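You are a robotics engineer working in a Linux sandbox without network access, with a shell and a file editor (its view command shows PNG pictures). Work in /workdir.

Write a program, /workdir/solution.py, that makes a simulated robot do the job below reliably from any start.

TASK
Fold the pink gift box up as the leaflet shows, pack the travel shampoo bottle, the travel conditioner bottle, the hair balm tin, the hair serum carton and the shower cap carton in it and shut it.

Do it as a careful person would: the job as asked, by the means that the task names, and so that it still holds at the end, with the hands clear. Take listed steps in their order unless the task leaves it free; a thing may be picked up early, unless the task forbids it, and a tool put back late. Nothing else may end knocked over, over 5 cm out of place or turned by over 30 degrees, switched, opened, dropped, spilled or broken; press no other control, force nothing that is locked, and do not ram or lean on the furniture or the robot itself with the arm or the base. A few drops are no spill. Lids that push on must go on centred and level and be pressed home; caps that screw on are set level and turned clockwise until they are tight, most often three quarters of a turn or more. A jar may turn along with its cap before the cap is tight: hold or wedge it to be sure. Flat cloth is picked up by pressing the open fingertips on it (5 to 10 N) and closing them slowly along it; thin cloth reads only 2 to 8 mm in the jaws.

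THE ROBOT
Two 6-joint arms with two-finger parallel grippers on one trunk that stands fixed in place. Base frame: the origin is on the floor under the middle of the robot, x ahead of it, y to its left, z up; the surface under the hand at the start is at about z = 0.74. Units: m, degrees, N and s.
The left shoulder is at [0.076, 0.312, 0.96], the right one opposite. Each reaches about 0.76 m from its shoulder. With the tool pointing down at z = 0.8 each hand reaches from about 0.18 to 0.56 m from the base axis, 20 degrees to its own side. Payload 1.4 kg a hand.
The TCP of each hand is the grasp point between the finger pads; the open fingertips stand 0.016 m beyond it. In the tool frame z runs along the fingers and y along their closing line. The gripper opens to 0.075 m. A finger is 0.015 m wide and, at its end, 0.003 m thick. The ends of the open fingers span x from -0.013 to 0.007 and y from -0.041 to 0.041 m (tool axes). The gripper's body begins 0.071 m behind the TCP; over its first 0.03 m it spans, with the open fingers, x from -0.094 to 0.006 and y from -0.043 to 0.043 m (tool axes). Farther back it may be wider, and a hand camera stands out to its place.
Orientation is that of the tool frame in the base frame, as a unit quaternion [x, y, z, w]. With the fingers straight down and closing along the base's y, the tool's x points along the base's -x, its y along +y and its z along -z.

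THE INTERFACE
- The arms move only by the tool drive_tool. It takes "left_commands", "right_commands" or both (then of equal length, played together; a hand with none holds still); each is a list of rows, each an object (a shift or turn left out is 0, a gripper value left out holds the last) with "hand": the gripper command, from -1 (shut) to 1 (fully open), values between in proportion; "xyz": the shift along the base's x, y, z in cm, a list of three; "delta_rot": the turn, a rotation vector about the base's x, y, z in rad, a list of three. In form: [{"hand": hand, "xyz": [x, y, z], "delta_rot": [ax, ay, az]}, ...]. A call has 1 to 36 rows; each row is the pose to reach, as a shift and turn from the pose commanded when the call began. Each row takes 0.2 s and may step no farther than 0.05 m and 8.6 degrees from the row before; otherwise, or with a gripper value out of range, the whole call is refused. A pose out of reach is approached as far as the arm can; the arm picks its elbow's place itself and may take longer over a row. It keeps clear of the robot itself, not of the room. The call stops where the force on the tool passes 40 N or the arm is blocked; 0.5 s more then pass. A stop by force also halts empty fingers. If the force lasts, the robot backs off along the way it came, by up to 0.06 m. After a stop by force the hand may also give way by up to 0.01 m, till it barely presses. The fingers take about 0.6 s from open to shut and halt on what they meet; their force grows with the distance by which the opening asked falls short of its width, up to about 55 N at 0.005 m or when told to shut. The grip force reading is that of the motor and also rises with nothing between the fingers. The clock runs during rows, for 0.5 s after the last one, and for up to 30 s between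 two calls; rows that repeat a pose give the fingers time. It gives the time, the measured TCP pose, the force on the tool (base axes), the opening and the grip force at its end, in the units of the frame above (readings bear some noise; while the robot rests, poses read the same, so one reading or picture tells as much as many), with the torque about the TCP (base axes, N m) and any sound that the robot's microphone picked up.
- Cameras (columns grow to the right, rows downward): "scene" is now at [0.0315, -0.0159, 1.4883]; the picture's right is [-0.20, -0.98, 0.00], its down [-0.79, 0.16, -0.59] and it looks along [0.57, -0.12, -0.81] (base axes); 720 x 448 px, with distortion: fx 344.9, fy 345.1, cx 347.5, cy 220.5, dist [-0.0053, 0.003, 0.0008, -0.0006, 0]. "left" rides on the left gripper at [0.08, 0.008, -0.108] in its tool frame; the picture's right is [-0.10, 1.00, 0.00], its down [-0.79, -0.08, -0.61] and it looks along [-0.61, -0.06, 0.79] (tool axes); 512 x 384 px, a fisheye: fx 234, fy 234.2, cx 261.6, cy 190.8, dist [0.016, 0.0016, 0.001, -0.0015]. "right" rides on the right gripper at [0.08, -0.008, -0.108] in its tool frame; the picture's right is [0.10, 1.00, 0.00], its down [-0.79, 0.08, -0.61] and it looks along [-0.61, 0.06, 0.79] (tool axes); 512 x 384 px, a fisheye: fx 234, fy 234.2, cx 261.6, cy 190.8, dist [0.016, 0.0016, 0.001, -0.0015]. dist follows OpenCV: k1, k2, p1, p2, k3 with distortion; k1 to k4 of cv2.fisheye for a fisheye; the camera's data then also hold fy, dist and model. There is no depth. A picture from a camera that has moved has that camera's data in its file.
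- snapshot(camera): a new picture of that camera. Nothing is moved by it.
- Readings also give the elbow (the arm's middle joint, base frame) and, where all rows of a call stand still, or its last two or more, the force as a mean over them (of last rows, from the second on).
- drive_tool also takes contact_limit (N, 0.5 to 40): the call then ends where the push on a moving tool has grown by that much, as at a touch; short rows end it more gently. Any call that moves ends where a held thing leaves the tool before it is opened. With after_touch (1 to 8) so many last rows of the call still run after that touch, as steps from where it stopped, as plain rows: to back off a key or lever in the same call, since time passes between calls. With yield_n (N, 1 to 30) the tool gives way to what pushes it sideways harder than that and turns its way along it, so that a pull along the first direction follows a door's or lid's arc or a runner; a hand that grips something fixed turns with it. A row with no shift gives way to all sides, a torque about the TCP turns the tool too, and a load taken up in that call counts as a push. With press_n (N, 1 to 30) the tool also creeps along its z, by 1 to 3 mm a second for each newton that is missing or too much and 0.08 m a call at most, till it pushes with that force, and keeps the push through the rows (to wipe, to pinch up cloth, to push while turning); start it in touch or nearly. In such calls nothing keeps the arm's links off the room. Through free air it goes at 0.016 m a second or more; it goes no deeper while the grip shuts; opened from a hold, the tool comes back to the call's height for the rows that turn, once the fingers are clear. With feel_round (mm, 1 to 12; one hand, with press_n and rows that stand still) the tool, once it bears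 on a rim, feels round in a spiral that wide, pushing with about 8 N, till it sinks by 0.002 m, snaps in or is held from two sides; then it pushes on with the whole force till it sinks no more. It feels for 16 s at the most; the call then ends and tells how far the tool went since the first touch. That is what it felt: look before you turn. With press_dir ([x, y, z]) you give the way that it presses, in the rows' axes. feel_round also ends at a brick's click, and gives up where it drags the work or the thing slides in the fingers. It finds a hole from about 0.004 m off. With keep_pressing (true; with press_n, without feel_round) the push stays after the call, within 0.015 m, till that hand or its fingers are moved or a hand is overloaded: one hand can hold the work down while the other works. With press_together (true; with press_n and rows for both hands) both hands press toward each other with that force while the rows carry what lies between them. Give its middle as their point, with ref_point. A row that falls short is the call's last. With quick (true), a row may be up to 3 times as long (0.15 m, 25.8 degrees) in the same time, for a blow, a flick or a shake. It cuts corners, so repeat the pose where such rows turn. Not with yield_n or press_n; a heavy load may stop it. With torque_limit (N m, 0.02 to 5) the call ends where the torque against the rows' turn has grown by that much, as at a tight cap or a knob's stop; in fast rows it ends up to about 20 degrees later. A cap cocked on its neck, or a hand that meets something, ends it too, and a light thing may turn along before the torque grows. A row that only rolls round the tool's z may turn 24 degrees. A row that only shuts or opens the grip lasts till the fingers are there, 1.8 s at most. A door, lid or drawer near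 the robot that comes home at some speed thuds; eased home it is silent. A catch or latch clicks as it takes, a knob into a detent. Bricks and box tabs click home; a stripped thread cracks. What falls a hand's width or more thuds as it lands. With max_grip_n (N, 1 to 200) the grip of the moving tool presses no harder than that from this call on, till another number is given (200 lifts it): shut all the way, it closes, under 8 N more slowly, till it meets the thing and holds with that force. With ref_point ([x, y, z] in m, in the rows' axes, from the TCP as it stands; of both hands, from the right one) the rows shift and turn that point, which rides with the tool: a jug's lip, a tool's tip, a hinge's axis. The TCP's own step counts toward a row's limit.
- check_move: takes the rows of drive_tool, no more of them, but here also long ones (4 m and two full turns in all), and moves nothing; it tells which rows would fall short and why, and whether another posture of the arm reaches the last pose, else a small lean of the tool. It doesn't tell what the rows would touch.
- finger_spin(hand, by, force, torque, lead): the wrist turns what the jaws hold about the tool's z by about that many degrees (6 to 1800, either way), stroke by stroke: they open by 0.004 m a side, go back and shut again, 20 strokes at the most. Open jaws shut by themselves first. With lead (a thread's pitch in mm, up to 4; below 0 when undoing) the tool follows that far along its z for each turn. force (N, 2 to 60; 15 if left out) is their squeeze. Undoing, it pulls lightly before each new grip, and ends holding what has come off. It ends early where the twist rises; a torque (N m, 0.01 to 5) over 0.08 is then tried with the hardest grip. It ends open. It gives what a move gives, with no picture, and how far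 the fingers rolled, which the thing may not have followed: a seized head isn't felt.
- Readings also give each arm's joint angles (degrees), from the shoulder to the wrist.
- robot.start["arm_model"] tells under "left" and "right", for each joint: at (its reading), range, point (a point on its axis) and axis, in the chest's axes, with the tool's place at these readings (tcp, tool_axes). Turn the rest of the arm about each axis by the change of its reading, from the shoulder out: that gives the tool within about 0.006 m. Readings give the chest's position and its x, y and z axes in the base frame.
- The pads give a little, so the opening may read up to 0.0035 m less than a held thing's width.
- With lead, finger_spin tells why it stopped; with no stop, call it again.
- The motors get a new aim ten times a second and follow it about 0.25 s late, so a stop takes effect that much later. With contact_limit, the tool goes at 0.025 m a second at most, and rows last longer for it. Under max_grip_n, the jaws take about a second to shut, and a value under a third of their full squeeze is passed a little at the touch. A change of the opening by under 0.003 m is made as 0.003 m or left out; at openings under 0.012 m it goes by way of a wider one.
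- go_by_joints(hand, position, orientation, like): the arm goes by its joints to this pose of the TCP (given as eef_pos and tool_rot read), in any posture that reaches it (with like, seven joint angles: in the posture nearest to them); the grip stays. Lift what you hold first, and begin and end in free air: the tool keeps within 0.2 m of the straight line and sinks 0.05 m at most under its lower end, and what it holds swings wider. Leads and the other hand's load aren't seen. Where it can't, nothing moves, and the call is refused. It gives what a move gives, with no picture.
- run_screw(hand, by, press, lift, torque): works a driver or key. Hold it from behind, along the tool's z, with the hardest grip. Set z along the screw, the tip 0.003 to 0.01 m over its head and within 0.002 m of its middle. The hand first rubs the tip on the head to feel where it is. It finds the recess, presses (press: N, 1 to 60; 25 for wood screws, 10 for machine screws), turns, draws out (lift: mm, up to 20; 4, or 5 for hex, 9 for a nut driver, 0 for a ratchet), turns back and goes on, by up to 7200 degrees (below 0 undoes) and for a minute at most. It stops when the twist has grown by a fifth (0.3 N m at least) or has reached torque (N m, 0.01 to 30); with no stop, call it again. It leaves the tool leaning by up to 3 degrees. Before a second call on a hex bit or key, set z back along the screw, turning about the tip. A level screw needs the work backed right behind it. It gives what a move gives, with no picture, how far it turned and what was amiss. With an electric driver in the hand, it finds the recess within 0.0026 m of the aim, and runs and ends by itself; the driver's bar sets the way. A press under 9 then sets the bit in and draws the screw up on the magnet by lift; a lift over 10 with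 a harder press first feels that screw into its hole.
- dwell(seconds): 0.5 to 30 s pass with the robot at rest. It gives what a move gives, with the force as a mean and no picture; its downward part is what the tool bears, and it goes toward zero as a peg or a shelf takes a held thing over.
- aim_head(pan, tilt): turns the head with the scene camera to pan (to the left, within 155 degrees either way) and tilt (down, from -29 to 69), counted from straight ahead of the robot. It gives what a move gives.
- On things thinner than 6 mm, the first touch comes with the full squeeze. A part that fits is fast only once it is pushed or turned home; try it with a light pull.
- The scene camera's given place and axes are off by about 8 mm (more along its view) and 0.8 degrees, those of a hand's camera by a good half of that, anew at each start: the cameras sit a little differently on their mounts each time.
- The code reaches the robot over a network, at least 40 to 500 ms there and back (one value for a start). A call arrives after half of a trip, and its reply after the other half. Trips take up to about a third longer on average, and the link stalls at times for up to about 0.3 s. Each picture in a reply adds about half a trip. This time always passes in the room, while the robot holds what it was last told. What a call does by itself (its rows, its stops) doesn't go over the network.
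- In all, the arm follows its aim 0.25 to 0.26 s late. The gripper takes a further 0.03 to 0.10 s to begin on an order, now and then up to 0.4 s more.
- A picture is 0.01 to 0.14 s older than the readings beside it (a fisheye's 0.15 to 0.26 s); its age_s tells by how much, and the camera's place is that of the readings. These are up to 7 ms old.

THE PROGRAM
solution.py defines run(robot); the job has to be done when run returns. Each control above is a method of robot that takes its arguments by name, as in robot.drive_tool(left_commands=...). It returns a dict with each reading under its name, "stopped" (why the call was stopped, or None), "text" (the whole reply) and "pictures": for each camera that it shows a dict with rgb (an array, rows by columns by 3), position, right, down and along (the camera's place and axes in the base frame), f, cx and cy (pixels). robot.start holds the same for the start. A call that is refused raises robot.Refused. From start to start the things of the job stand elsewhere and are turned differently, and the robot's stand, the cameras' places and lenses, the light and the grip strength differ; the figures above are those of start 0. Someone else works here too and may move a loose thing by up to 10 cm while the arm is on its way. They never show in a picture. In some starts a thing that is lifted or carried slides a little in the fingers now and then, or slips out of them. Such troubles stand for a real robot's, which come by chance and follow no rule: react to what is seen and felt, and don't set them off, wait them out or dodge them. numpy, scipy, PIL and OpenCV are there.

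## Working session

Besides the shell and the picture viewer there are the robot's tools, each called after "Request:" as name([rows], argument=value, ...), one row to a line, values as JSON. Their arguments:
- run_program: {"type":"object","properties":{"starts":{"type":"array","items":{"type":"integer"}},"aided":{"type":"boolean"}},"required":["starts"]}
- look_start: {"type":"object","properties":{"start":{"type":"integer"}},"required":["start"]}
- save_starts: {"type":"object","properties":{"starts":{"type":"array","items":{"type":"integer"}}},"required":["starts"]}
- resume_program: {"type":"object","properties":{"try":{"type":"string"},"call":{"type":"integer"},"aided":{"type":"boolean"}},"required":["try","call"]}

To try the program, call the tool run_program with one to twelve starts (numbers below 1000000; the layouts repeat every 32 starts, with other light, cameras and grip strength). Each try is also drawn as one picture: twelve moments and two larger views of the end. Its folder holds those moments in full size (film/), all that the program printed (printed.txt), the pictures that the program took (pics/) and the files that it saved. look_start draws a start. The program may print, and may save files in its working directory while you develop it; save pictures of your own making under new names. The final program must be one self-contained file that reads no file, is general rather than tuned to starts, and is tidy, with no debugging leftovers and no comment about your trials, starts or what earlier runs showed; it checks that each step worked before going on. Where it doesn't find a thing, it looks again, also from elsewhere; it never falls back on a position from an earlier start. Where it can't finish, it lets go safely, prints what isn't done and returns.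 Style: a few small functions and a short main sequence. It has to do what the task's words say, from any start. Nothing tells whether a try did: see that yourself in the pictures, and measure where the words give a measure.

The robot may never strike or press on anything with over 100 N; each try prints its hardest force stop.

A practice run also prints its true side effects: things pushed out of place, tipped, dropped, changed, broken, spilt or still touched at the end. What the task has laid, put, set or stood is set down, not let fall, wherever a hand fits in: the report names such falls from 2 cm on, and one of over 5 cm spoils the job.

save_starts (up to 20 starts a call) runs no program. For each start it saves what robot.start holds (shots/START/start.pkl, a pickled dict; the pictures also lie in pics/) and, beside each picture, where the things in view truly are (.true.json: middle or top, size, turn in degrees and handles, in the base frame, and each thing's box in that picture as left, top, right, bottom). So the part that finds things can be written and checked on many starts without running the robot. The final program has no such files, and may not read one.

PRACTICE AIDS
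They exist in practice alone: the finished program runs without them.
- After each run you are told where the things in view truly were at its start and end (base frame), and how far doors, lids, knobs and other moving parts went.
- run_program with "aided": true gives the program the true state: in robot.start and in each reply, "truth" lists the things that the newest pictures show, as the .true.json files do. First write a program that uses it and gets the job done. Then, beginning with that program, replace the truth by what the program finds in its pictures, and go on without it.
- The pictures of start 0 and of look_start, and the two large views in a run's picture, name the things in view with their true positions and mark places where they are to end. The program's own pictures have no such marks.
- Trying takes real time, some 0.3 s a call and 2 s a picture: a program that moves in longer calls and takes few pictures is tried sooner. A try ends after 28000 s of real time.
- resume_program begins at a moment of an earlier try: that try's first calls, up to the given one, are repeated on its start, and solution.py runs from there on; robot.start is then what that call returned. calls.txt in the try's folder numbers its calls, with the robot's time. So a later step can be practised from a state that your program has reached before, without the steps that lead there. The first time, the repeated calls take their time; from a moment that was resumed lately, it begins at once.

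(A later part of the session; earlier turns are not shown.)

```bash
cd /workdir; cat src/d_items.py src/g_shut.py src/h_main.py
```

```text
# ---------------------------------------------------------------- handling the items (left hand)

GRASP_HIGH, CARRY_HIGH, ITEM_GRIP = .009, .078, 25
TABLE_TOP = grid((.15, .85), (-.2, .55), .004)


def in_the_way(name, pose):
    corners = V(*centred(ITEMS[name].length, ITEMS[name].width)) @ Rz(pose[2])[:2, :2].T + pose[:2]
    return any(x < .63 and y < .13 for x, y in corners)


def distance(places):
    return norm(places[..., :2] - foot(1)[:2], axis=-1)


def look_for(rig, names):
    """Where the items lie, and the table's bare places: from the scene camera, and if need be from the hand's."""
    rig.park('left')
    view = rig.view()
    found = find_items(view)
    bare = cv2.medianBlur(np.uint8(view.from_above(view.kind['table'], TABLE_TOP, TABLE + .01) > .5), 3)
    for x, y in ((.35, .28), (.5, .25), (.5, .05), (.33, .05)):
        if any(name not in found for name in names):
            tip = V(x, y, .17)
            axes = rig.leaning('left', tip, down(heading(foot(1) - tip)))
            rig.travel('left', at(tip, axes, OPEN), WORLD, hold=1)
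            found = {**find_items(rig.view('left')), **found}
    return found, bare


def free_spot(name, bare):
    """A clear place on the table for an item, out of the box's way and in easy reach."""
    item, (x, y) = ITEMS[name], np.moveaxis(TABLE_TOP, 2, 0)
    for margins in ((.06, .035), (.04, .02), (.025, .01)):
        clear = cv2.erode(bare, np.ones(np.int32((V(item.width, item.length) + margins) / .004)), borderValue=0)
        good = (clear > 0) & (x > .3) & (x < .53) & (y > .145 + item.length / 2) & (y < .4)
        if good.any():
            return V(*TABLE_TOP[good][(y + x / 2)[good].argmin()], -90)
    raise Stuck(f'there is no room to lay the {name} aside')


def drag_goal(name, pose, bare):
    """The place in easy reach to which an item can be slid by the shortest and clearest way."""
    own = norm(TABLE_TOP - pose[:2], axis=2) < ITEMS[name].length / 2 + .02
    room = cv2.distanceTransform(bare | own, cv2.DIST_L2, 3) * .004
    x, y = np.moveaxis(TABLE_TOP, 2, 0)
    goals = TABLE_TOP[(distance(TABLE_TOP) < .5) & (x > .34) & (y > 0) & (y < .33)]
    tight = np.maximum(.06 - sample(room, (np.linspace(pose[:2], goals, 12) - TABLE_TOP[0, 0])[..., ::-1] / .004), 0)
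    return goals[(norm(goals - pose[:2], axis=1) + 4 * tight.mean(0) + 4 * tight[-1]).argmin()]


def grasp_axes(rig, name, pose):
    """Tool axes that take an item across its width, or None if it lies out of their reach."""
    tip, home = V(*pose[:2], TABLE + GRASP_HIGH), heading(foot(1)[:2] - pose[:2])
    along = home + (0 if ITEMS[name].colour == 'white' else wrap(pose[2] - home, 180))
    for lean, azimuth in itertools.product((0, 8, 16), (along, along - np.sign(along - home) * 180)):
        R = Rz(azimuth) @ down(0, lean)
        if all(rig.arms['left'].reaches(tip + up * Z, R) for up in (0, CARRY_HIGH - GRASP_HIGH)):
            return R
    return None


def reaching(rig, spot, high, force=NONE):
    """The shut left hand over a spot, its camera to one side so that it can lean far."""
    axes = rig.leaning('left', V(*spot, .045), down(heading(foot(1)[:2] - spot) - 85))
    return at(V(*spot, high), axes, 0, force)


def slide_item(rig, name, pose, goal):
    """Slide an item toward the goal with the fingertips on its top. They creep, so they start at its far edge."""
    item, way = ITEMS[name], (goal - pose[:2]) / norm(goal - pose[:2])
    along, across = abs(Rz(-pose[2])[:2, :2] @ way) + 1e-6
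    half = min(item.length / along * (.7 if len(item.labels) > 1 else 1), item.width / across, item.length) / 2
    behind = min((item.width / 2 if item.colour == 'white' else half) - .008, .722 - distance(pose))
    stroke = min(max(3.5 * (behind + half - .012), .03), 1.15 * norm(goal - pose[:2]))
    start = pose[:2] - behind * way
    rig.move(WORLD, step=.015, left=[reaching(rig, start, .04), reaching(rig, start, .028),
                                     reaching(rig, start, .02, -4 * Z)])
    rig.move(WORLD, step=.01, left=[reaching(rig, start + d * way, .02, (*1.5 * way, -4))
                                    for d in np.linspace(0, stroke, 4)])
    rig.withdraw('left', .04 * Z)
    return pose + (*.85 * stroke * way, 0)


def holds(rig, name):
    return -.006 < rig.opening('left') - ITEMS[name].width < .004


def pick(rig, name, pose, bare):
    """Take an item and lift it. Gives how far the tool leans toward its camera, or None without the item."""
    goal = drag_goal(name, pose, bare)
    for _ in range(8):
        axes = grasp_axes(rig, name, pose)
        nearer = foot(1)[:2] + (pose[:2] - foot(1)[:2]) * min(1, .66 / distance(pose))
        over = reaching(rig, nearer, CARRY_HIGH) if axes is None else at(V(*pose[:2], CARRY_HIGH), axes, OPEN)
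        rig.travel('left', over, WORLD, CARRY_HIGH, hold=1)
        last, pose = pose, find_items(rig.view('left'), pose[:2], .14).get(name)
        if pose is None:
            return None
        if norm(pose[:2] - last[:2]) < .025:
            if axes is not None:
                return grasp(rig, name, pose, Rz(wrap(pose[2] - last[2], 180) * (ITEMS[name].colour != 'white')) @ axes)
            pose = slide_item(rig, name, pose, goal)
    return None


def grasp(rig, name, pose, axes):
    grip = min(ITEMS[name].width + .024, OPEN)
    rig.move(WORLD, left=[at(V(*pose[:2], high), axes, grip) for high in (.05, .03, GRASP_HIGH)], step=.02)
    rig.set_grip('left', 0, ITEM_GRIP)
    if holds(rig, name) and rig.move(WORLD, left=[at(V(*pose[:2], CARRY_HIGH))], step=.025, max_grip_n=ITEM_GRIP):
        if holds(rig, name):
            return -np.degrees(np.arcsin(axes[2, 0]))
    let_go(rig, name)
    return None


def let_go(rig, name, margin=.02):
    rig.set_grip('left', max(ITEMS[name].width, rig.opening('left')) + margin, 200)
    here = rig.pose('left', WORLD)[0]
    rig.move(WORLD, left=[at(V(*here[:2], max(here[2], CARRY_HIGH)))], step=.025)


def put(rig, name, frame, lean, floor=0, margin=.02):
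    """Set the held item down along the frame's x, at its origin. False if it was lost on the way."""
    axes = down(180, -lean)
    for high, step in ((CARRY_HIGH + floor, .035), (floor + GRASP_HIGH, .015)):
        carried = rig.move(frame, left=[at(high * Z, axes)], step=step, max_grip_n=ITEM_GRIP) and holds(rig, name)
        if not carried:
            break
    let_go(rig, name, margin)
    return carried


def make_room(rig):
    """Lay aside the items that lie where the box will be folded."""
    for _ in range(10):
        found, bare = look_for(rig, ITEMS)
        names = [name for name in found if in_the_way(name, found[name])]
        if not names:
            return True
        name = min(names, key=lambda name: distance(found[name]))
        spot = free_spot(name, bare)
        lean = pick(rig, name, found[name], bare)
        if lean is not None:
            put(rig, name, spot, lean)
    return False


def is_packed(rig, pose):
    return np.all(abs(Rz(-rig.box[2])[:2, :2] @ (pose[:2] - rig.box[:2])) < .08)


def pack(rig):
    """Put the items into the open box, the nearest first."""
    for _ in range(10):
        found, bare = look_for(rig, [name for name in ITEMS if name not in rig.packed])
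        locate(rig)
        rig.packed = {name for name in ITEMS if (is_packed(rig, found[name]) if name in found else name in rig.packed)}
        names = [name for name in found if name not in rig.packed]
        if not names:
            return len(rig.packed) == len(ITEMS)
        name = min(names, key=lambda name: distance(found[name]))
        lean = pick(rig, name, found[name], bare)
        if lean is not None:
            locate(rig)
            place = rig.box + Rz(rig.box[2]) @ (*ITEMS[name].place, 0)
            if put(rig, name, place, lean, 2 * HALF, .005):
                rig.packed.add(name)
    return False


# ---------------------------------------------------------------- shutting

def straddle(back, lid, lean, grip, force=(0, 0), down_by=.022):
    """The right hand's rear finger behind the lid's end and its front finger over the flap."""
    corner, _, ahead = on_lid(back, lid, LID + HALF)
    axes = down(180, -110 * max(corner[2] - .03, 0) - 8 * (back + lid > 100), lean)
    tip = corner + down_by * (-ahead if back + lid > 90 + lean else axes[:, 2])
    return touching(tip + .06 * X, -jaw(axes, Y) * grip / 2, axes, grip, V(0, *force))


def vee(lid, flap, push=0, press=0, up=0, radius=.026, wider=0):
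    """The left hand's upper fingertip on the lid and its lower one on the flap."""
    corner, inward, ahead = on_lid(90, lid, LID)
    angle = 90 + lid + flap
    into = V(0, sin(angle), cos(angle))
    upper, lower = corner - .05 * ahead, corner + HALF * (inward - into) + radius * V(0, -cos(angle), sin(angle))
    across = (lower - upper) * (1 + wider / norm(lower - upper))
    axes = down(180, 0, heading((across[1], -across[2]))) @ Ry(-20)
    return at(upper + across / 2 + (-.05, 0, up), axes, norm(across), push * into - press * Z,
              np.cross(across / 2, push * into + press * Z))


def backstop(push=0, gap=0, up=0):
    """The right hand's shut fingers behind the back wall."""
    return at(V(-.05, BACK_Y - .005 - gap, .036 + up), down(180, 0, -22), 0, push * Y)


def swing_lid_over(rig):
    """Raise the lid and bring it down till the flap hangs just over the front wall."""
    first = straddle(8, 4, -42, OPEN)
    take(rig, 'front', PACKING_PLACE)
    rig.travel('right', shifted(first, V(0, -.045, .08)))
    rig.move(left=[holding(rig), holding(rig, pitch=-8, up=.002)],
             right=[shifted(first, V(0, -.045, 0)), shifted(first, V(0, -.02, -.005))])
    rig.move(step=.012, right=[straddle(8, 4, -42, OPEN, (1, 0))])
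    rig.move(left=[holding(rig), holding(rig, (0, -1, -12))], right=[straddle(8, 4, -42, OPEN, (1.5, .5))])
    rig.move(step=.025, right=[straddle(30, 10, -42, OPEN, (1.5, .5)), straddle(55, 16, -45, OPEN, (1.2, .3)),
                               straddle(72, 20, -52, OPEN, (1, 0)), straddle(84, 20, -55, OPEN, (1.2, 0))])
    rig.move(step=.015, right=[straddle(84, 20, -55, grip, (1.2, 0)) for grip in (.065, .055, .045, .036)]
             + [straddle(87, 21, -30, .036, (1, -3.5))])
    release(rig)
    rig.move(left=[at(V(-.04, .19, .13), down(180, -15, 20), OPEN)])
    rig.move(step=.012, right=[straddle(90, 32, -24, .036, (.7, -2.5)), straddle(90, 45, -22, .04, (.5, -2)),
                               straddle(90, 58, -25, .04, (0, -2)), straddle(90, 68, -52, .03, (0, -1.5), .03)])
    rig.folds.update(back=90, lid=68)
    locate(rig)


def tuck_flap(rig):
    """Hold the flap in while the lid goes down, and press the lid home."""
    def on_top(lid, press):
        axes = down(180, -13, -10)
        return touching(on_lid(90, lid, LID - .05)[0] - .05 * X, -.03 * jaw(axes, Y), axes, .06, -press * Z)

    rig.move(step=.02, left=[vee(68, 65, up=.04), vee(68, 65, up=.008), vee(70, 66, 1, 1)])
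    rig.move(step=.03, right=[at(rig.pose('right')[0] + (0, -.02, .025)), backstop(0, .03, .07), backstop(0, .015),
                              backstop(1)])
    more = 0
    for lid, flap, push in ((71, 80, 2), (72, 95, 3.3), (73, 106, 4.2), (74, 106, 4.2), (77, 106, 4.2), (80, 104, 4)):
        waypoint = vee(lid, flap, push + more, 2 * (flap > 90))
        rig.move(step=.008, left=[waypoint], right=[backstop(-waypoint.force[1])])
        more = np.clip(more - 120 * (rig.lag('right')[1] - rig.lag('left')[1] - .006), -2, 2.5)
    rig.move(step=.008, left=[vee(80, 98, 2, 3), vee(80, 94, 0, 3, radius=.02, wider=.008)],
             right=[backstop(2), backstop(1)])
    rig.move(step=.008, left=[on_top(81, 4), on_top(85, 6), on_top(90, 8)])
    rig.move(hold=5, left=[on_top(90, 11)], right=[backstop(3)])
    rig.move(step=.008, left=[on_top(90, 0), on_top(80, 0), on_top(68, 0)], right=[backstop(), backstop(0, .02)])


def shut(rig):
    swing_lid_over(rig)
    tuck_flap(rig)
    rig.folds.update(back=90, lid=90, flap=90)
    for hand in SIDE:
        rig.park(hand, .13)
    locate(rig, 'lid')
    return rig.folds['lid'] > 84


# ---------------------------------------------------------------- the job

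def get_ready(rig):
    rig.call('aim_head', pan=0, tilt=58)
    survey(rig)
    for hand in SIDE:
        calibrate(rig, hand, round_about, (.002, .4))
    recentre(rig)
    return True


def fine_tune(rig):
    survey(rig)
    for hand in SIDE:
        calibrate(rig, hand, as_at_work, (.0008, .25))
    return True


def set_down(rig):
    rig.move(right=[at(V(0, -.25, .12), down(220, 0, -20))])
    take(rig, 'front', PACKING_PLACE)
    release(rig)
    rig.park('right')
    return True


STEPS = [('find the box', get_ready), ('make room', make_room), ('lay the box out', lay_out),
         ('calibrate the arms', fine_tune),
         ('fold the far side', fold_far_side), ('fold the near side', fold_near_side),
         ('fold the far front ear', fold_far_front_ear), ('fold the near front ear', fold_near_front_ear),
         ('fold the front wall', fold_front_wall),
         ('fold the near back ear', partial(fold_back_ear, s=-1)), ('fold the far back ear', partial(fold_back_ear, s=1)),
         ('raise the back wall', raise_back_wall),
         ('fold the far wing', partial(roll_wing, s=1)), ('fold the near wing', partial(roll_wing, s=-1)),
         ('fold the flap', fold_flap),
         ('crease the far wing', partial(crease_wing, s=1)), ('crease the near wing', partial(crease_wing, s=-1)),
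         ('set the box down', set_down), ('pack the items', pack), ('shut the lid', shut)]


def attempt(rig, name, step):
    for _ in range(4):
        if step(rig):
            return
        stand_back(rig)
    raise Stuck(f'four tries to {name} failed')


def run(robot):
    rig = Rig(robot)
    for i, (name, step) in enumerate(STEPS):
        try:
            attempt(rig, name, step)
        except Stuck as trouble:
            print(f'Stopped: {trouble}. Not done:', ', '.join(name for name, _ in STEPS[i:]))
            break
```

```bash
cd /workdir; cat src/b_see.py; cat mk; cat dev.py
```

```text
# ---------------------------------------------------------------- seeing

HUES = {'pink': (-35, 33), 'purple': (42, 85), 'blue': (115, 160), 'green': (195, 250), 'orange': (275, 322)}


class View:
    """A picture with its camera's pose, sorted into kinds of pixels by their colour beside the table's."""

    def __init__(self, picture, pose=None):
        self.lens = picture
        self.place, self.axes = pose or camera_pose(picture)
        rgb = cv2.GaussianBlur(picture['rgb'].astype(np.float32), (0, 0), .6) + 4
        rgb /= self.table_colour(rgb)
        self.light = rgb.mean(2)
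        red, blue = np.log(rgb[..., 0] / rgb[..., 1]), np.log(rgb[..., 2] / rgb[..., 1])
        hue, strength = heading((red + .06, blue - .14)), np.hypot(red + .06, blue - .14)
        self.kind = {name: ((hue - a) % 360 < b - a) & (strength > (.16 if name == 'pink' else .28))
                     & (self.light > .15) for name, (a, b) in HUES.items()}
        plain = np.hypot(red, blue) < .085
        self.kind.update(table=plain & (self.light > .42), dark=self.light < .52, bright=self.light > .52,
                         white=(strength < .085) & ~plain & (self.light > .85))
        self.rgb = rgb
        self.pinkness = rgb[..., 0] + rgb[..., 2] - 2 * rgb[..., 1]

    def table_colour(self, rgb):
        seen = self.from_above(rgb, grid((.24, .6), (-.45, .3), .006), TABLE).reshape(-1, 3) + 1e-6
        red, blue = np.log(seen[:, 0] / seen[:, 1]), np.log(seen[:, 2] / seen[:, 1])
        beige = (seen.mean(1) > 80) & (red - blue > .13) & (abs(red - .05) < .15) & (blue < -.05)
        return np.median(seen[beige], 0) if beige.sum() > 30 else V(185, 172, 150)

    def pixels(self, points):
        x, y, z = ((points - self.place) @ self.axes).T
        k = self.lens['dist']
        if self.lens['model'] == 'fisheye':
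            r = np.hypot(x, y) + 1e-12
            t = np.arctan2(r, z)
            u = np.stack([x, y]) * np.minimum(t, 1.6) * np.polyval([*k[::-1], 1], np.minimum(t, 1.2) ** 2) / r
        else:
            x, y = np.stack([x, y]) / np.maximum(z, .05)
            r2 = x * x + y * y
            u = np.stack([x, y]) * (1 + k[0] * r2 + k[1] * r2 ** 2 + 2 * k[2] * y + 2 * k[3] * x)
            u += np.stack([k[3] * r2, k[2] * r2])
        return u.T * (self.lens['f'], self.lens['fy']) + (self.lens['cx'], self.lens['cy'])

    def from_above(self, image, places, height):
        """The image as it falls on a level grid of places."""
        points = np.dstack([places, np.full(places.shape[:2], height)])
        u = self.pixels(points.reshape(-1, 3)).reshape(places.shape).astype(np.float32)
        return cv2.remap(image.astype(np.float32), u, None, cv2.INTER_LINEAR)

    def cover(self, shape):
        """The pixels that the shape covers."""
        mask = np.zeros(self.light.shape, np.uint8)
        for points, half in shape:
            for level in (-1, 0, 1):
                cv2.fillPoly(mask, [np.int32(self.pixels(points + level * half) * 16)], 1, shift=4)
        return mask

    def match(self, shape):
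        """Pink less table among the pixels that the shape covers."""
        inside = self.cover(shape) > 0
        return int(self.kind['pink'][inside].sum()) - int(self.kind['table'][inside].sum())


def camera_pose(picture):
    return V(*picture['position']), V(picture['right'], picture['down'], picture['along']).T


def grid(xs, ys, step):
    return np.dstack(np.meshgrid(np.arange(*xs, step), np.arange(*ys, step), indexing='ij'))


def sample(image, u, order=0):
    return map_coordinates(image, [u[..., 1], u[..., 0]], order=order)


def outline(view, shape):
    """For each rim point: its face on the shape's outline, its pixel, the way out, and if it is exposed."""
    parts = []
    for points, half in shape:
        u = view.pixels(points)
        along = np.roll(u, -1, 0) - np.roll(u, 1, 0)
        out = np.c_[along[:, 1], -along[:, 0]] / (norm(along, axis=1)[:, None] + 1e-9)
        out *= np.sign((out * norm(along, axis=1)[:, None] * u).sum())
        face = np.sign(((view.pixels(points + half) - u) * out).sum(1))
        parts.append((face, view.pixels(points + face[:, None] * half), out))
    faces, u, out = zip(*parts)
    u, out = np.concatenate(u), np.concatenate(out)
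    return faces, u, out, sample(view.cover(shape), u + 2.5 * out) == 0


def find_edges(u, out, reach, signal, inside, outside):
    """How far out from each pixel the signal drops between the two kinds of pixels; nan where it doesn't."""
    steps = np.arange(-reach - 3, reach + 3.01, .25)
    lines = u[:, None] + steps[:, None] * out[:, None]
    drop = -gaussian_filter1d(sample(signal, lines, 1), 3.5, 1, order=1)[:, 12:-12] * 4
    best = (drop * sample(inside, lines[:, :-24]) * sample(outside, lines[:, 24:])).argmax(1)
    around = np.take_along_axis(drop, np.clip(best[:, None] + (-1, 0, 1), 0, drop.shape[1] - 1), 1)
    peak = (around[:, 1] > np.maximum(around[:, 0], around[:, 2])) & (around[:, 1] > .025)
    return np.where(peak, steps[12:-12][best], np.nan)


Fit = namedtuple('Fit', 'values information count')


def fit_outline(view, cues, shape_of, guess, spread, reaches):
    """The values, near the guess, at which the outline of shape_of(values) lies on the picture's edges."""
    spread, values = V(*spread), V(*guess)
    for reach in reaches:
        faces, u, out, exposed = outline(view, shape_of(values))
        gap = np.full(len(u), np.nan)
        gap[exposed] = find_edges(u[exposed], out[exposed], reach, *cues)
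        found = np.isfinite(gap)
        moved = [np.concatenate([p + f[:, None] * h for f, (p, h) in zip(faces, shape_of(values + d))])
                 for d in np.diag(spread / 100)]
        J = 100 * V(*[((view.pixels(points) - u) * out).sum(1)[found] for points in moved]).T
        step, gap = 0 * values, gap[found]
        for scale in np.geomspace(reach, max(reach / 6, .6), 5):
            weighted = J.T / (1 + ((gap - J @ step) / scale) ** 2) ** 2 / max(1, scale) ** 2
            step = np.linalg.solve(weighted @ J + np.eye(len(step)), weighted @ gap - (values - guess) / spread)
        values = values + step * spread
    return Fit(values, weighted @ J / np.outer(spread, spread), (abs(gap - J @ step) < 1).sum())


def box_cues(view):
    return view.pinkness, view.kind['pink'], view.kind['table']


def refit_camera(view, cues, shape, spread, reaches):
    """Correct the view's pose by a shape whose place is known. The fit's values are a shift and a turn."""
    place = view.place

    def seen(v):
        return [((points - place - v[:3]) @ turn(v[3:]) + place, half) for points, half in shape]

    fit = fit_outline(view, cues, seen, np.zeros(6), np.repeat(spread, 3), reaches)
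    view.place, view.axes = place + fit.values[:3], turn(fit.values[3:]) @ view.axes
    return fit


def paint(layers, places):
    """A template on a grid of places from (outline, colour) layers, on a ground of the first colour."""
    step = places[1, 0, 0] - places[0, 0, 0]
    image = np.zeros((*places.shape[:2], len(layers[0][1])), np.uint8) + np.uint8(layers[0][1])
    for corners, colour in layers[1:]:
        corners = (V(*corners)[:, :2] - places[0, 0])[:, ::-1] / step
        cv2.fillPoly(image, [np.int32(corners * 16)], colour, shift=4)
    return np.float32(image)


def best_match(view, image, height, centre, reach, step, template_of, yaws, method):
    """Score, x, y and yaw of the level template that suits the image best, within reach of the centre."""
    found = []
    for yaw in yaws:
        Q = Rz(yaw)[:2, :2]
        template, own = template_of(Q)
        places = grid(*[(own[0, 0, i] - reach, own[-1, -1, i] + reach) for i in (0, 1)], step)
        score = cv2.matchTemplate(view.from_above(image, places @ Q.T + centre, height), template, method)
        at = np.unravel_index(score.argmax(), score.shape)
        found.append((score[at], *(centre + Q @ (places[at] - own[0, 0])), yaw))
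    return max(found)


def search_box(view, folds, near, yaws):
    """Score and rough pose of the box, folded so far, within 0.3 m of a pose."""
    own = grid((-.17, .17), (-.37, .21), .008)
    eye = Rz(-near[2]) @ (view.place - (*near[:2], 0))
    shadows = [eye + (points - eye) * (eye[2] - TABLE) / (eye[2] - points[:, 2:])
               for points, _ in box_shape(NONE, folds)]
    template = paint([(None, (0,))] + [(points, (1,)) for points in shadows], own)
    score, *pose = best_match(view, view.kind['pink'] * 1. - view.kind['table'], TABLE, near[:2], .3, .008,
                              lambda Q: (template, own), near[2] + yaws, cv2.TM_CCORR)
    return score, V(*pose)


def find_blank(view):
    """The flat blank's pose, or None."""
    score, pose = search_box(view, {}, V(.45, -.15, 0), np.arange(-180, 180, 4))
    fit = fit_outline(view, box_cues(view), lambda v: box_shape(v, {}), pose, (.02, .02, 5), (10, 5, 3, 3))
    return fit.values if score > 450 and fit.count > 30 else None


def measure_box(view, pose, folds, names):
    """The pose of the partly folded box and the angles of the named panels, starting from what is believed."""
    def shape(v):
        return box_shape(v[:3], {**folds, **dict(zip(names, v[3:]))})

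    def merit(v):
        return view.match(shape(v)) - abs(v - believed) @ np.r_[600, 600, 1, [.3] * len(names)]

    def refined(v):
        for i in range(3, len(v)):
            v = max([v] + [np.r_[v[:i], angle, v[i + 1:]] for angle in range(0, 130, 12)], key=merit)
        return fit_outline(view, box_cues(view), shape, v, (.01, .01, 3) + (8,) * len(names), (6, 4, 2, 2)).values

    believed = np.r_[pose, [folds.get(name, 0) for name in names]]
    elsewhere = np.r_[search_box(view, folds, pose, np.arange(-40, 41, 4))[1], believed[3:]]
    best = max(refined(believed), refined(elsewhere), key=merit)
    return best[:3], dict(zip(names, best[3:]))


def likely_spots(view, item, places, top):
    """Up to three places with much of an item's colour."""
    def blurred(kind, size):
        return cv2.GaussianBlur(view.from_above(view.kind[kind], places, top), (0, 0), size / .003)

    score = blurred(item.colour, .013) - .015
    if item.colour == 'white':
        score += blurred('table', .035) + blurred('pink', .035) - blurred('white', .035) - .6
        score -= 8 * sum(blurred(colour, .012) for colour in HUES if colour != 'pink')
    peaks = (score > 0) & (score == cv2.dilate(score, np.ones((25, 25))))
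    return places[peaks][np.argsort(-score[peaks])[:3]]


def match_item(view, item, spot, top):
    """Score, x, y and yaw of an item near this spot, its top at this height."""
    own = grid(*[(-size / 2 - .009, size / 2 + .01) for size in (item.length, item.width)], .0015)
    sides = (view.place[:2] - spot) / (view.place[2] - top + .02) * (.008 if item.colour == 'white' else .02)
    contrast = V((2, -2, 0), (0, -2, 2), (1 / 3, 1 / 3, 1 / 3)).T

    def template(Q):
        layers = [(V(*item.body) + k * sides @ Q, tuple(.7 * V(*item.paint))) for k in (1, .5)]
        layers += [(item.body, item.paint)] + [(corners, (120, 127, 143)) for corners in item.labels]
        return np.float32(cv2.GaussianBlur(paint([(None, (82, 82, 82))] + layers, own), (0, 0), 1) @ contrast), own

    image, best = np.float32(view.rgb @ contrast), (0, *spot, 0)
    for reach, turns in ((.04, np.arange(0, 360, 12)), (.008, np.arange(-10, 11, 2))):
        best = best_match(view, image, top, V(*best[1:3]), reach, .0015, template, best[3] + turns,
                          cv2.TM_CCOEFF_NORMED)
    return best


def find_items(view, centre=(.5, .1), reach=.42, top=TOP):
    """The x, y and yaw of each item that is seen within reach of the centre."""
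    places = centre + grid((-reach, reach), (-reach, reach), .003)
    matches = [(match_item(view, item, spot, top), name) for name, item in ITEMS.items()
               for spot in likely_spots(view, item, places, top)]
    found = {}
    for (score, *pose), name in sorted(matches, reverse=True):
        if (score > (.76 if ITEMS[name].colour == 'white' else .62) and name not in found
                and all(norm(other[:2] - pose[:2]) > .03 for other in found.values())):
            found[name] = V(*pose)
    return found


#!/usr/bin/env python3
"""./mk [-f] [-r 'RUN:START:STEP[.TRY][:LAST] ...'] [-l LAST]: build solution.py from src/ (-f: final, without logging); with -r it begins at that step"""
import argparse,glob,pickle,py_compile,base64
p=argparse.ArgumentParser(); p.add_argument('-f',action='store_true'); p.add_argument('-r'); p.add_argument('-l',type=int); p.add_argument('-x'); a=p.parse_args()
src=''.join(open(f).read() for f in sorted(glob.glob('src/[a-z]_*.py'))); st={}
for spec in (a.r or '').split():
    r,s,step,*last=spec.split(':'); run=glob.glob(f'runs/{r}*_start{s}')[0]; step,_,k=step.partition('.'); found=[]
    with open(run+'/data.pkl','rb') as f:
        try:
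            while 1:
                x=pickle.load(f)
                if x[0]=='state' and x[1]==int(step): found.append(x)
        except EOFError: pass
    x=found[int(k or 0)]; t=[l for l in open(run+'/log.txt') if l.startswith(f'== {step} ') and f'call {x[2]} ' in l][0].split('robot ')[1].split('s')[0]
    st[float(t)]=(base64.b64encode(x[3]),int(step),int(last[0]) if last else a.l); print(run,'call',x[2],'time',t)
if a.x: src+=open(a.x).read()
if not a.f: src+=f'STATES={st!r}; LAST={a.l}\n'+open('dev.py').read()
open('solution.py','w').write(src); py_compile.compile('solution.py',doraise=True)


# ================================================================ practice logging
import pickle, sys, time as _time, traceback, base64
LOG=open('log.txt','w')
def log(*a): print(*a,file=LOG,flush=True)
np.set_printoptions(precision=1,suppress=True,linewidth=220)
SHORT={'right side':'RS','left side':'LS','right front ear':'RF','left front ear':'LF','right back ear':'RB','left back ear':'LB','front wall':'FW','wall top':'WT','inner wall':'IW','back wall':'BW','lid':'LID','right lid wing':'RW','left lid wing':'LW','lid flap':'FL'}
MINE={'near side':'RS','far side':'LS','near front ear':'RF','far front ear':'LF','near back ear':'RB','far back ear':'LB','front':'FW','top':'WT','inner':'IW','back':'BW','lid':'LID','near wing':'RW','far wing':'LW','flap':'FL'}
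D=dict(n=0,T={},shown={},t0=_time.time(),frames={})
def ints(v): return '['+' '.join(str(int(round(x))) for x in v)+']'
def dump(*x):
    with open('data.pkl','ab') as f: pickle.dump(x,f)
def _where():
    f=[x for x in traceback.extract_stack() if x.filename==_where.__code__.co_filename and not x.name.startswith('_') and x.name not in('run','call','play','move','<module>','<lambda>','<listcomp>')]
    return '>'.join(x.name for x in f[-2:])+f':{f[-1].lineno}' if f else ''
def _truth(rig,reply):
    out=[]; S=D['shown']
    for t in reply.get('truth',[]):
        k=t['name'].replace('pink gift box','box').replace('box ',''); D['T'][k]=t
        if k=='box':
            v=V(*(V(*t['centre'])-placed(rig.box)[0])@placed(rig.box)[1]*1000,wrap(t['yaw']-180-rig.box[2]),t['tilt'])
            if abs(v-S.get(k,99)).max()>1.4: S[k]=v; out.append('box'+ints(v))
        elif k in SHORT and 'now' in t:
            if abs(t['now']-S.get(k,0))>1.9: S[k]=t['now']; out.append(f"{SHORT[k]}{t['now']:.0f}")
        elif k in ITEMS:
            v=V(*(V(*t['centre'])-(0,0,.75))*1000,t['yaw'],t['tilt'])
            if abs(v-S.get(k,999)).max()>2.5: S[k]=v; out.append(ITEMS[k].colour+ints(v))
    return ' '.join(out)
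_call=Rig.call
def _logged(rig,control,**a):
    D['n']+=1
    try: reply=_call(rig,control,**a)
    except rig.robot.Refused as e: log(D['n'],_where(),'REFUSED',str(e)[:150]); D['n']-=1; raise
    hands=[h for h in SIDE if h+'_commands' in a or a.get('hand')==h]; Q=placed(rig.box)[1]
    s=' '.join(f"{h[0]}{ints(rig.lag(h)*1000)}a{norm(rotvec(rig.pose(h,WORLD)[1]@rig.arms[h].aim[1].T)):.0f}F{ints(-Q.T@rig.reply[h+'_contact_force'])}o{rig.opening(h)*1000:.0f}" for h in hands)
    notes=[l[:110] for l in reply['text'].split('\n') if re.search('heard|short',l)]+(['STOP '+reply['stopped'][:80]] if reply.get('stopped') else [])
    log(D['n'],f"{rig.reply['time']:.0f}s",_where(),a.get('camera',''),s,'|',_truth(rig,reply),*notes)
    return reply
Rig.call=_logged
def _spy(name,show):
    f=globals()[name]
    def _g(*a,**k):
        r=f(*a,**k); m=show(r,*a,**k)
        if m: log('  =',name,m)
        return r
    globals()[name]=_g
def _items(r,view,*a,**k):
    return ' '.join(ITEMS[n].colour+(ints([*(p[:2]-D['T'][n]['centre'][:2])*1000,wrap(p[2]-D['T'][n]['yaw'],180)*(ITEMS[n].colour!='white')]) if n in D['T'] else ints(p*(1000,1000,1))) for n,p in r.items()) or 'none'
_spy('find_items',_items)
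def _cal(r,rig,hand,*a):
    arm=rig.arms[hand]; dump('cal',hand,arm.errors,arm.sightings); res=[]
    for q,place,axes,W in arm.sightings:
        p,R=arm.camera(q); res.append(f"{'f' if q is None else ''}{norm(p-place)*1000:.0f}/{norm(rotvec(R@axes.T)):.1f}")
    return f"{hand} {arm.errors} "+' '.join(res)
_spy('calibrate',_cal)
_spy('refit_camera',lambda r,*a:f"{ints(r.values[:3]*1000)} {r.values[3:]} n{r.count}")
if 'locate' in globals():
    def _loc(r,rig,*names,**k):
        t=D['T'].get('box')
        if not t: return f"{rig.box*(1000,1000,1)} "+' '.join(f"{MINE[n]}{rig.folds[n]:.0f}" for n in names)
        inv={v:k for k,v in SHORT.items()}; dump('loc',D['n'],rig.box,dict(rig.folds),names,D['T'],rig.scene)
        return 'err'+ints([*(rig.box[:2]-t['centre'][:2])@Rz(rig.box[2])[:2,:2]*1000,wrap(rig.box[2]+180-t['yaw'])])+' '+' '.join(f"{MINE[n]}{rig.folds[n]:.0f}/{D['T'].get(inv[MINE[n]],{}).get('now',-99):.0f}" for n in names)
    _spy('locate',_loc)
_init=Rig.__init__
def _start(rig,robot):
    _init(rig,robot); D['rig']=rig
    STEPS[:]=STEPS[:LAST]
    if robot.start['time']>1:
        STATE,first,last=STATES[min(STATES,key=lambda t:abs(t-robot.start['time']))]; STEPS[:]=_ALL[first:last]
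        s=pickle.loads(base64.b64decode(STATE)); D['n']=s.pop('n')
        for h,a in s.pop('arms').items(): rig.arms[h].__dict__.update(a)
        rig.__dict__.update(s)
    log(_truth(rig,robot.start))
Rig.__init__=_start
def _step(i,n,f):
    def _g(rig):
        s={k:v for k,v in rig.__dict__.items() if k not in('robot','reply','arms')}
        dump('state',i,D['n'],pickle.dumps({**s,'n':D['n'],'arms':{h:a.__dict__ for h,a in rig.arms.items()}}))
        log(f"== {i} {n} call {D['n']} robot {rig.reply['time']:.0f}s real {_time.time()-D['t0']:.0f}s"); r=f(rig)
        inv={v:k for k,v in SHORT.items()}; log('== ->',bool(r),' '.join(f"{k}{D['T'][inv[k]]['now']:.0f}" for k in MINE.values() if abs(D['T'].get(inv[k],{}).get('now',0))>1.5)); return r
    return _g
_ALL=[(n,_step(i,n,f)) for i,(n,f) in enumerate(STEPS)]; STEPS=list(_ALL)
_run=run
def run(robot):
    try: _run(robot)
    except Exception as e: print(repr(e),[f.lineno for f in traceback.extract_tb(e.__traceback__)]); log('CRASH',traceback.format_exc())
    log(f"== end robot {D['rig'].reply['time']:.0f}s real {_time.time()-D['t0']:.0f}s from {_time.strftime('%X',_time.gmtime(D['t0']))}")
```

```bash
cd /workdir; ./sm 068; ls runs | tail -12
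```

```text
068_start0 |0|1|2|3|4 FAIL LS14|4 LS81|5 RS83|6 LF93|7 RF92|8 s FAIL FW90 WT70 IW108|8 s FAIL LS69 FW51 WT28 IW50|8 s s FAIL FW27|8 FAIL end robot 600s real 1179s
068_start1 |0|1|2|3|4 LS83|5 RS83|6 LF94|7 RF92|8 s FW89 WT87 IW92|9 RB93|10 LB89|11 BW40 LID12|12 LW66|13 RW65|14 S FL60|15 LW75|16|17|18 o|19 FAIL BW58 LID20 FL64|19 o end robot 942s real 1966s
068_start2 |0|1|2|3|4 FAIL LS12|4 LS84|5 RS83|6 LF95|7 RF93|8 s FW90 WT82 IW97|9 RB94|10 LB88|11 BW39|12 LW66|13 RW66|14 FL66|15 LW75|16 RW73|17 BW4|18|19 FAIL BW56 LID20|19 S end robot 993s real 1970s
068_start3 |0|1 s|2|3|4 LS84|5 RS83|6 LF96|7 RF92|8 s FW90 WT82 IW97|9 RB94|10 LB87|11 BW41 LID18|12 LW66|13 RW66|14 LID5 FL66|15 LW97|16 RW78|17 BW3|18 S|19 FAIL BW58 LID18|19 S S S S S S end robot 1051s real 2076s
068_start4 |0|1|2|3|4 LS83|5 RS83|6 LF94|7 RF92|8 s FAIL FW90 WT79 IW100|8|9 RB93|10 LB88|11 BW39|12 LW65|13 RW65|14 FL65|15 LW95|16 RW76|17 BW4|18 S|19 FAIL BW58 LID20|19 end robot 910s real 1975s
068_start5 |0|1|2|3|4 FAIL LS15|4 LS82|5 RS83|6 LF92|7 RF93|8 s FW90 WT82 IW97|9 RB92|10 LB89|11 BW41 LID20|12 LW65|13 RW66|14 LID5 FL65|15 LW93|16 RW75|17|18 FAIL|18 FAIL|18 FAIL|18 FAIL end robot 902s real 1808s
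068_start6 |0|1|2|3|4 LS83|5 RS84|6 LF94|7 RF93|8 s FW90 WT81 IW98|9 RB93|10 LB89|11 BW40 LID20|12 LW66|13 RW66|14 LID6 FL66|15 LW96|16 RW81|17 BW4|18 FAIL|18 FAIL|18 FAIL|18 FAIL end robot 968s real 1975s
068_start7 |0|1|2|3|4 LS84|5 RS83|6 LF94|7 RF91|8 FW90 WT82 IW97|9 RB94|10 LB87|11 BW43 LID106|12 end robot 494s real 1053s
067_start2
067_start3
067_start4
067_start5
068_start0
068_start1
068_start2
068_start3
068_start4
068_start5
068_start6
068_start7
```

```bash
cd /workdir; cat mock.py; cat tmp/ed.py; cat lg; cat sm
```

```text
#!/usr/bin/env python3
"""kinematic dry run: ./mock.py START [-s FIRST] [-l LAST] [-e SEED(s): random arm errors]"""
import argparse,traceback,glob,json,pickle,sys
SRC=''.join(open(f).read() for f in sorted(glob.glob('/workdir/src/[a-z]_*.py')))
exec(compile(SRC,'solution.py','exec'))
from scipy.spatial import cKDTree
np.set_printoptions(precision=1,suppress=True,linewidth=200)
def shape(side,tip,R,g):
    q=inverse(side,tip,R); _,_,P,_=forward(side,q); t=lambda x,y,h:tip+R@[x,y,-h]
    caps=[(P[1],P[2],.045,'upper'),(P[2],P[3],.062,'fore'),(P[3],P[4],.068,'wrist'),(P[4],t(-.044,0,.125),.035,'motor'),
      (t(-.075,-.035,.1),t(-.075,.035,.1),.02,'body'),(t(-.014,-.035,.1),t(-.014,.035,.1),.02,'body'),(t(-.044,-.035,.1),t(-.044,.035,.1),.02,'body'),(t(-.02,0,.14),t(.08,0,.13),.012,'stalk'),(t(.08,0,.124),t(.09,0,.135),.022,'cam')]
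    for s in(1,-1): caps+=[(t(0,s*(g/2+.003),.003),t(-.006,s*(g/2+.01),.08),.006,'finger'),(t(0,s*(g/2+.003),.003),t(-.075,s*(g/2+.01),.08),.006,'finger')]
    return np.concatenate([np.linspace(a,b,9) for a,b,r,n in caps]),np.repeat([c[2] for c in caps],9),np.repeat([c[3] for c in caps],9),q
def armgap(a,b):
    D=norm(a[0][:,None]-b[0],axis=2)-a[1][:,None]-b[1]; i,j=np.unravel_index(D.argmin(),D.shape); return D.min(),a[2][i]+'/'+b[2][j]
def platform(k): return np.min((np.hypot(np.maximum(k[0][:,0]-.19,0),np.maximum(k[0][:,2]-.89,0))-np.where(k[2]=='wrist',.04,k[1]))[27:])
def margin(q):
    m=np.minimum(q-LIMITS[:,0]-(0,0,6,0,0,0),LIMITS[:,1]-q); return m.min(),m.argmin()
_tree={}
def boxtree(folds):
    key=tuple(sorted((k,round(v)) for k,v in folds.items()))
    if key not in _tree:
        P=[np.concatenate([p.mean(0)+t*(p-p.mean(0)) for t in np.linspace(.03,1,int(np.ptp(p,axis=0).max()/.008)+2)]) for p,_ in box_shape(WORLD,folds)]
        _tree[key]=cKDTree(np.concatenate(P)-TABLE*Z),np.concatenate([[n]*len(p) for n,p in zip(PANELS,P)])
    return _tree[key]
def handpts(g):
    P=[];N=[]
    for s in(1,-1):
        for h in np.arange(.03,.086,.005):
            for x in(-.0063-.867*h,-.003-.43*h,.006): P+=[(x,s*g/2,h),(x,s*(g/2+np.interp(h,[0,.02,.04,.07],[.003,.0066,.0137,.025])),h)]; N+=['blade']*2
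    for x in np.linspace(-.094,.006,11):
        for y in np.linspace(-.055,.055,11): P.append((x,y,.087)); N.append('body')
    for x in(.06,.08,.1):
        for y in(-.02,0,.02): P.append((x,y,.11+(x-.06)*.4)); N.append('cam')
    return V(*P)*(1,1,-1),np.array(N)
def boxgap(p,R,g,folds):
    P,N=handpts(g); P=p+P@R.T; t,M=boxtree(folds); d,j=t.query(P); out=[]
    for k in('blade','body','cam'):
        m=N==k; i=d[m].argmin(); out.append(min((d[m][i],k+'/'+M[j[m][i]]),(P[m,2].min(),k+'/table')))
    return out
def truth(s):
    T={}
    for c in ['scene','right','left']:
        for t in json.load(open(f'/workdir/shots/{s}/pics/000_{c}.true.json'))['things']: T[t['name']]=t
    return T
def where():
    f=[x for x in traceback.extract_stack() if x.filename=='solution.py' and x.name not in('run','call','play','move','rows','travel','<module>','<lambda>','<listcomp>','<dictcomp>')]
    return '>'.join(x.name for x in f[-2:])+f':{f[-1].lineno}' if f else ''
class Mock:
    class Refused(Exception): pass
    def __init__(s,start):
        d=pickle.load(open(f'/workdir/shots/{start}/start.pkl','rb')); s.start={k:v for k,v in d.items() if k!='pictures'}; T=truth(start); b=T['pink gift box']
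        s.box=V(*b['centre'][:2],b['yaw']%360-180); s.items={n:V(*T[n]['centre'][:2],T[n]['yaw']) for n in ITEMS if n in T}
        s.told={h:(V(*d[h+'_eef_pos']),Rotation.from_quat(d[h+'_tool_rot']).as_matrix()) for h in SIDE}; s.g={h:.075 for h in SIDE}; s.t=0; s.n=0; s.bad={}; s.pics=0
    def note(s,kind,value,text=''):
        k=(where(),kind)
        if k not in s.bad or value<s.bad[k][0]: s.bad[k]=value,text
    def reply(s):
        r=dict(time=s.t,stopped=None,text=''); s.n+=1
        for h,arm in s.rig.arms.items():
            tip,R=arm.command(*arm.aim[:2],np.zeros(6)); r.update({h+'_eef_pos':tip-R@TIP,h+'_tool_rot':Rotation.from_matrix(R).as_quat(),h+'_opening':s.g[h],h+'_contact_force':-arm.aim[2][:3]})
        return r
    def check(s,hs):
        S={h:shape(SIDE[h],p+R@TIP,R,s.g[h]) for h,(p,R) in s.told.items()}; g,n=armgap(*S.values()); s.note('gap',g*1000,n)
        for h in hs: s.note('platform '+h[0],platform(S[h])*1000)
    def drive_tool(s,**k):
        t0=dict(s.told); hs=[h for h in SIDE if h+'_commands' in k]; last=t0
        for i in range(len(k[hs[0]+'_commands'])):
            last=dict(s.told)
            for h in hs:
                r=k[h+'_commands'][i]; s.told[h]=t0[h][0]+V(*r['xyz'])/100,Rotation.from_rotvec(r['delta_rot']).as_matrix()@t0[h][1]
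                assert norm(s.told[h][0]-last[h][0])<.05 and norm(rotvec(s.told[h][1]@last[h][1].T))<8.6,where()
                if 'hand' in r: s.g[h]=(r['hand']+1)*.0375
            s.check(hs); s.t+=.2
        s.t+=.9; return s.reply()
    def go_by_joints(s,hand,position,orientation,**k): s.told[hand]=V(*position),Rotation.from_quat(orientation).as_matrix(); s.t+=1.5; return s.reply()
    def aim_head(s,**k): s.t+=1.5; return s.reply()
    def dwell(s,seconds): s.t+=seconds; return s.reply()
_command=Arm.command; _rows=Rig.rows
def rows(rig,aims,step,swing):
    a={h:rig.arms[h].aim for h in aims}; out=_rows(rig,aims,step,swing); o,Q=placed(rig.box)
    for h,arm in rig.arms.items():
        for t in np.linspace(0,1,len(out)+1)[1:] if h in aims else ():
            p,R,w=arm.between(a[h],aims[h],t); m,j=margin(joints_for(arm.side,p,R,arm.errors,w)); M.note('joint '+h[0],m,f'q{j}')
            for d,n in boxgap(Q.T@(p-o),Q.T@R,M.g[h],rig.folds): M.note(n.split('/')[0]+' '+h[0],d*1000,n.split('/')[1])
    return out
Rig.rows=rows
def _view(rig,camera='scene'): M.t+=.5; M.pics+=1
Rig.view=_view
def survey(rig):
    for h in SIDE: rig.park(h)
    if not np.any(rig.box): rig.box=M.box.copy()
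    rig.view(); rig.scene=NONE,None
def recentre(rig): pass
def measure_box(view,pose,folds,names):
    for p in (FLAT_PLACE,LID_PLACE,PACKING_PLACE):
        if pose is p: pose=pose+M.off
    return pose,{}
def pinches(rig,wall): return True
def lag(rig,hand): return NONE+(0,.006*(hand=='right'),0)
Rig.lag=lag; Rig.opening=lambda rig,h:max(M.g[h],.003)
def press_front_wall(rig): rig.clicks=2
def look_for(rig,names): rig.park('left'); rig.view(); return dict(M.items),np.ones(TABLE_TOP.shape[:2],np.uint8)
def sight(rig,hand,play):
    rig.view(); rig.arms[hand].errors=M.errors[hand]; return True
def find_items(view,*a,**k): return dict(M.items)
def holds(rig,name): return True
def free_spot(name,bare): return V(*[(.305,.19),(.37,.19),(.43,.19),(.5,.19),(.305,.31),(.4,.33),(.5,.31)][M.k%7],-90)
_put=put
def put(rig,name,frame,*a,**k): M.items[name]=V(*frame); M.k+=1; return _put(rig,name,frame,*a,**k)
_pull=slide_item
def slide_item(rig,name,*a): M.items[name]=_pull(rig,name,*a); return M.items[name]
exec(open('/workdir/mock_more.py').read())
BACK=False; LIM={'gap':25,'platform':15,'joint':8,'blade':3,'body':15,'cam':20}
def go(start,first=0,last=None,seed=None,times=False):
    global M
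    M=Mock(start); M.k=0; rng=np.random.default_rng(seed); M.errors={h:LIKELY+(DOUBT*rng.normal(size=22) if seed is not None else 0) for h in SIDE}
    rig=M.rig=Rig(M); M.off=rng.uniform(-1,1,3)*(.008,.008,3)*(seed is not None)
    for i,(n,f) in enumerate(STEPS[:last]):
        if i==first: M.bad={}
        if BACK and i>3: stand_back(rig)
        t=M.t; ok=f(rig)
        if not ok: print('FAILED',start,n)
        if times: print(i,f'{M.t-t:.0f}s',end='; ')
    return M.bad
if __name__=='__main__':
    p=argparse.ArgumentParser(); p.add_argument('starts'); p.add_argument('-s',type=int,default=0); p.add_argument('-l',type=int); p.add_argument('-e',action='store_true'); p.add_argument('-b',action='store_true'); p.add_argument('-k',type=float,default=1); a=p.parse_args()
    BACK=a.b; worst={}; starts=eval(f'np.r_[{a.starts}]')
    for s in starts:
        for k,v in go(s,a.s,a.l,s if a.e else None,s==starts[0]).items():
            if v[0]<LIM[k[1].split()[0]]*a.k: worst.setdefault(k,[]).append((*v,s))
        if s==starts[0]: print(f'total {M.t:.0f}s calls {M.n} pics {M.pics}')
    for k,v in worst.items(): m=min(v); print(*k,f'{m[0]:.0f}',m[1],f'(start {m[2]}, {len(v)}x)' if len(starts)>1 else '')
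def sub(f,a,b):
    f='/workdir/'+(f if '.' in f else __import__('glob').glob(f'/workdir/src/{f}_*.py')[0][9:]); s=open(f).read(); assert s.count(a)==1,(a,s.count(a)); open(f,'w').write(s.replace(a,b))
def cut(f,a,z,b):
    "replace from a up to (not including) z; z=None: to the end"
    f='/workdir/'+(f if '.' in f else __import__('glob').glob(f'/workdir/src/{f}_*.py')[0][9:]); s=open(f).read(); assert s.count(a)==1,(a,s.count(a)); i=s.index(a); j=len(s) if z is None else s.index(z,i+1); open(f,'w').write(s[:i]+b+s[j:])
#!/bin/bash
# ./lg RUN START FROM [TO]: the log of steps FROM..TO-1, tersely
t=${4:-$(($3+1))}
awk -v a="$3" -v b="$t" '/^== [0-9]+ /{on=($2>=a && $2<b)} on' runs/$1*_start$2/log.txt | sed -E 's/([a-z_]+|<[a-z]*>)>//; s/ +/ /g; s/ real [0-9]+s//; s/^([0-9]+) [0-9]+s /\1 /; s/(left|right) hand out of reach, approached as far as the arm can: row [0-9]+ \(row [0-9]+: (the arm would )?(.{14}).{0,25}/\1:\3 /g; s/^([0-9]+) ([a-z_]{6})[a-z_]*:/\1 \2/; s/a[0-3]F/F/g; s/ \| ?$//' | grep -vE '^[0-9]+ [a-z_:0-9]+ (scene|left|right)$|^[0-9]+ (travel|withdr)[0-9]+ [lr]\[-?[0-4] -?[0-4] -?[0-4]\]F[^|]*$'
#!/usr/bin/env python3
"""./sm RUN: steps of each start, tersely"""
import sys,glob,re
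for d in sorted(glob.glob(f'runs/{sys.argv[1]}*_start*'),key=lambda d:int(d.split('start')[1].split('_')[0])):
    out=[]; prev={}; k=None
    for l in open(d+'/log.txt'):
        if m:=re.match(r'== (\d+) ',l): k=m[1]; out.append(f'|{k}')
        elif l.startswith('== ->'):
            now=dict(re.findall(r'([A-Z]+)(-?\d+)',l[11:])); ch=[a+b for a,b in now.items() if abs(int(b)-int(prev.get(a,0)))>9 or (a in('RW','LW','FL') and abs(int(b)-int(prev.get(a,0)))>3)]; prev=now
            out.append(('' if 'True' in l else 'FAIL ')+' '.join(ch))
        elif l.startswith('== end'): out.append(' '.join(l.split()[1:6]))
        elif 'STOP' in l: out.append('S' if 'left the tool' not in l else 's')
        elif 'REFUSED' in l: out.append('R')
        elif 'out of reach' in l: out.append('o')
        elif 'CRASH' in l: out.append('CRASH')
    print(d.split('/')[1],re.sub(r' +',' ',' '.join(out)).replace(' |','|'))
```

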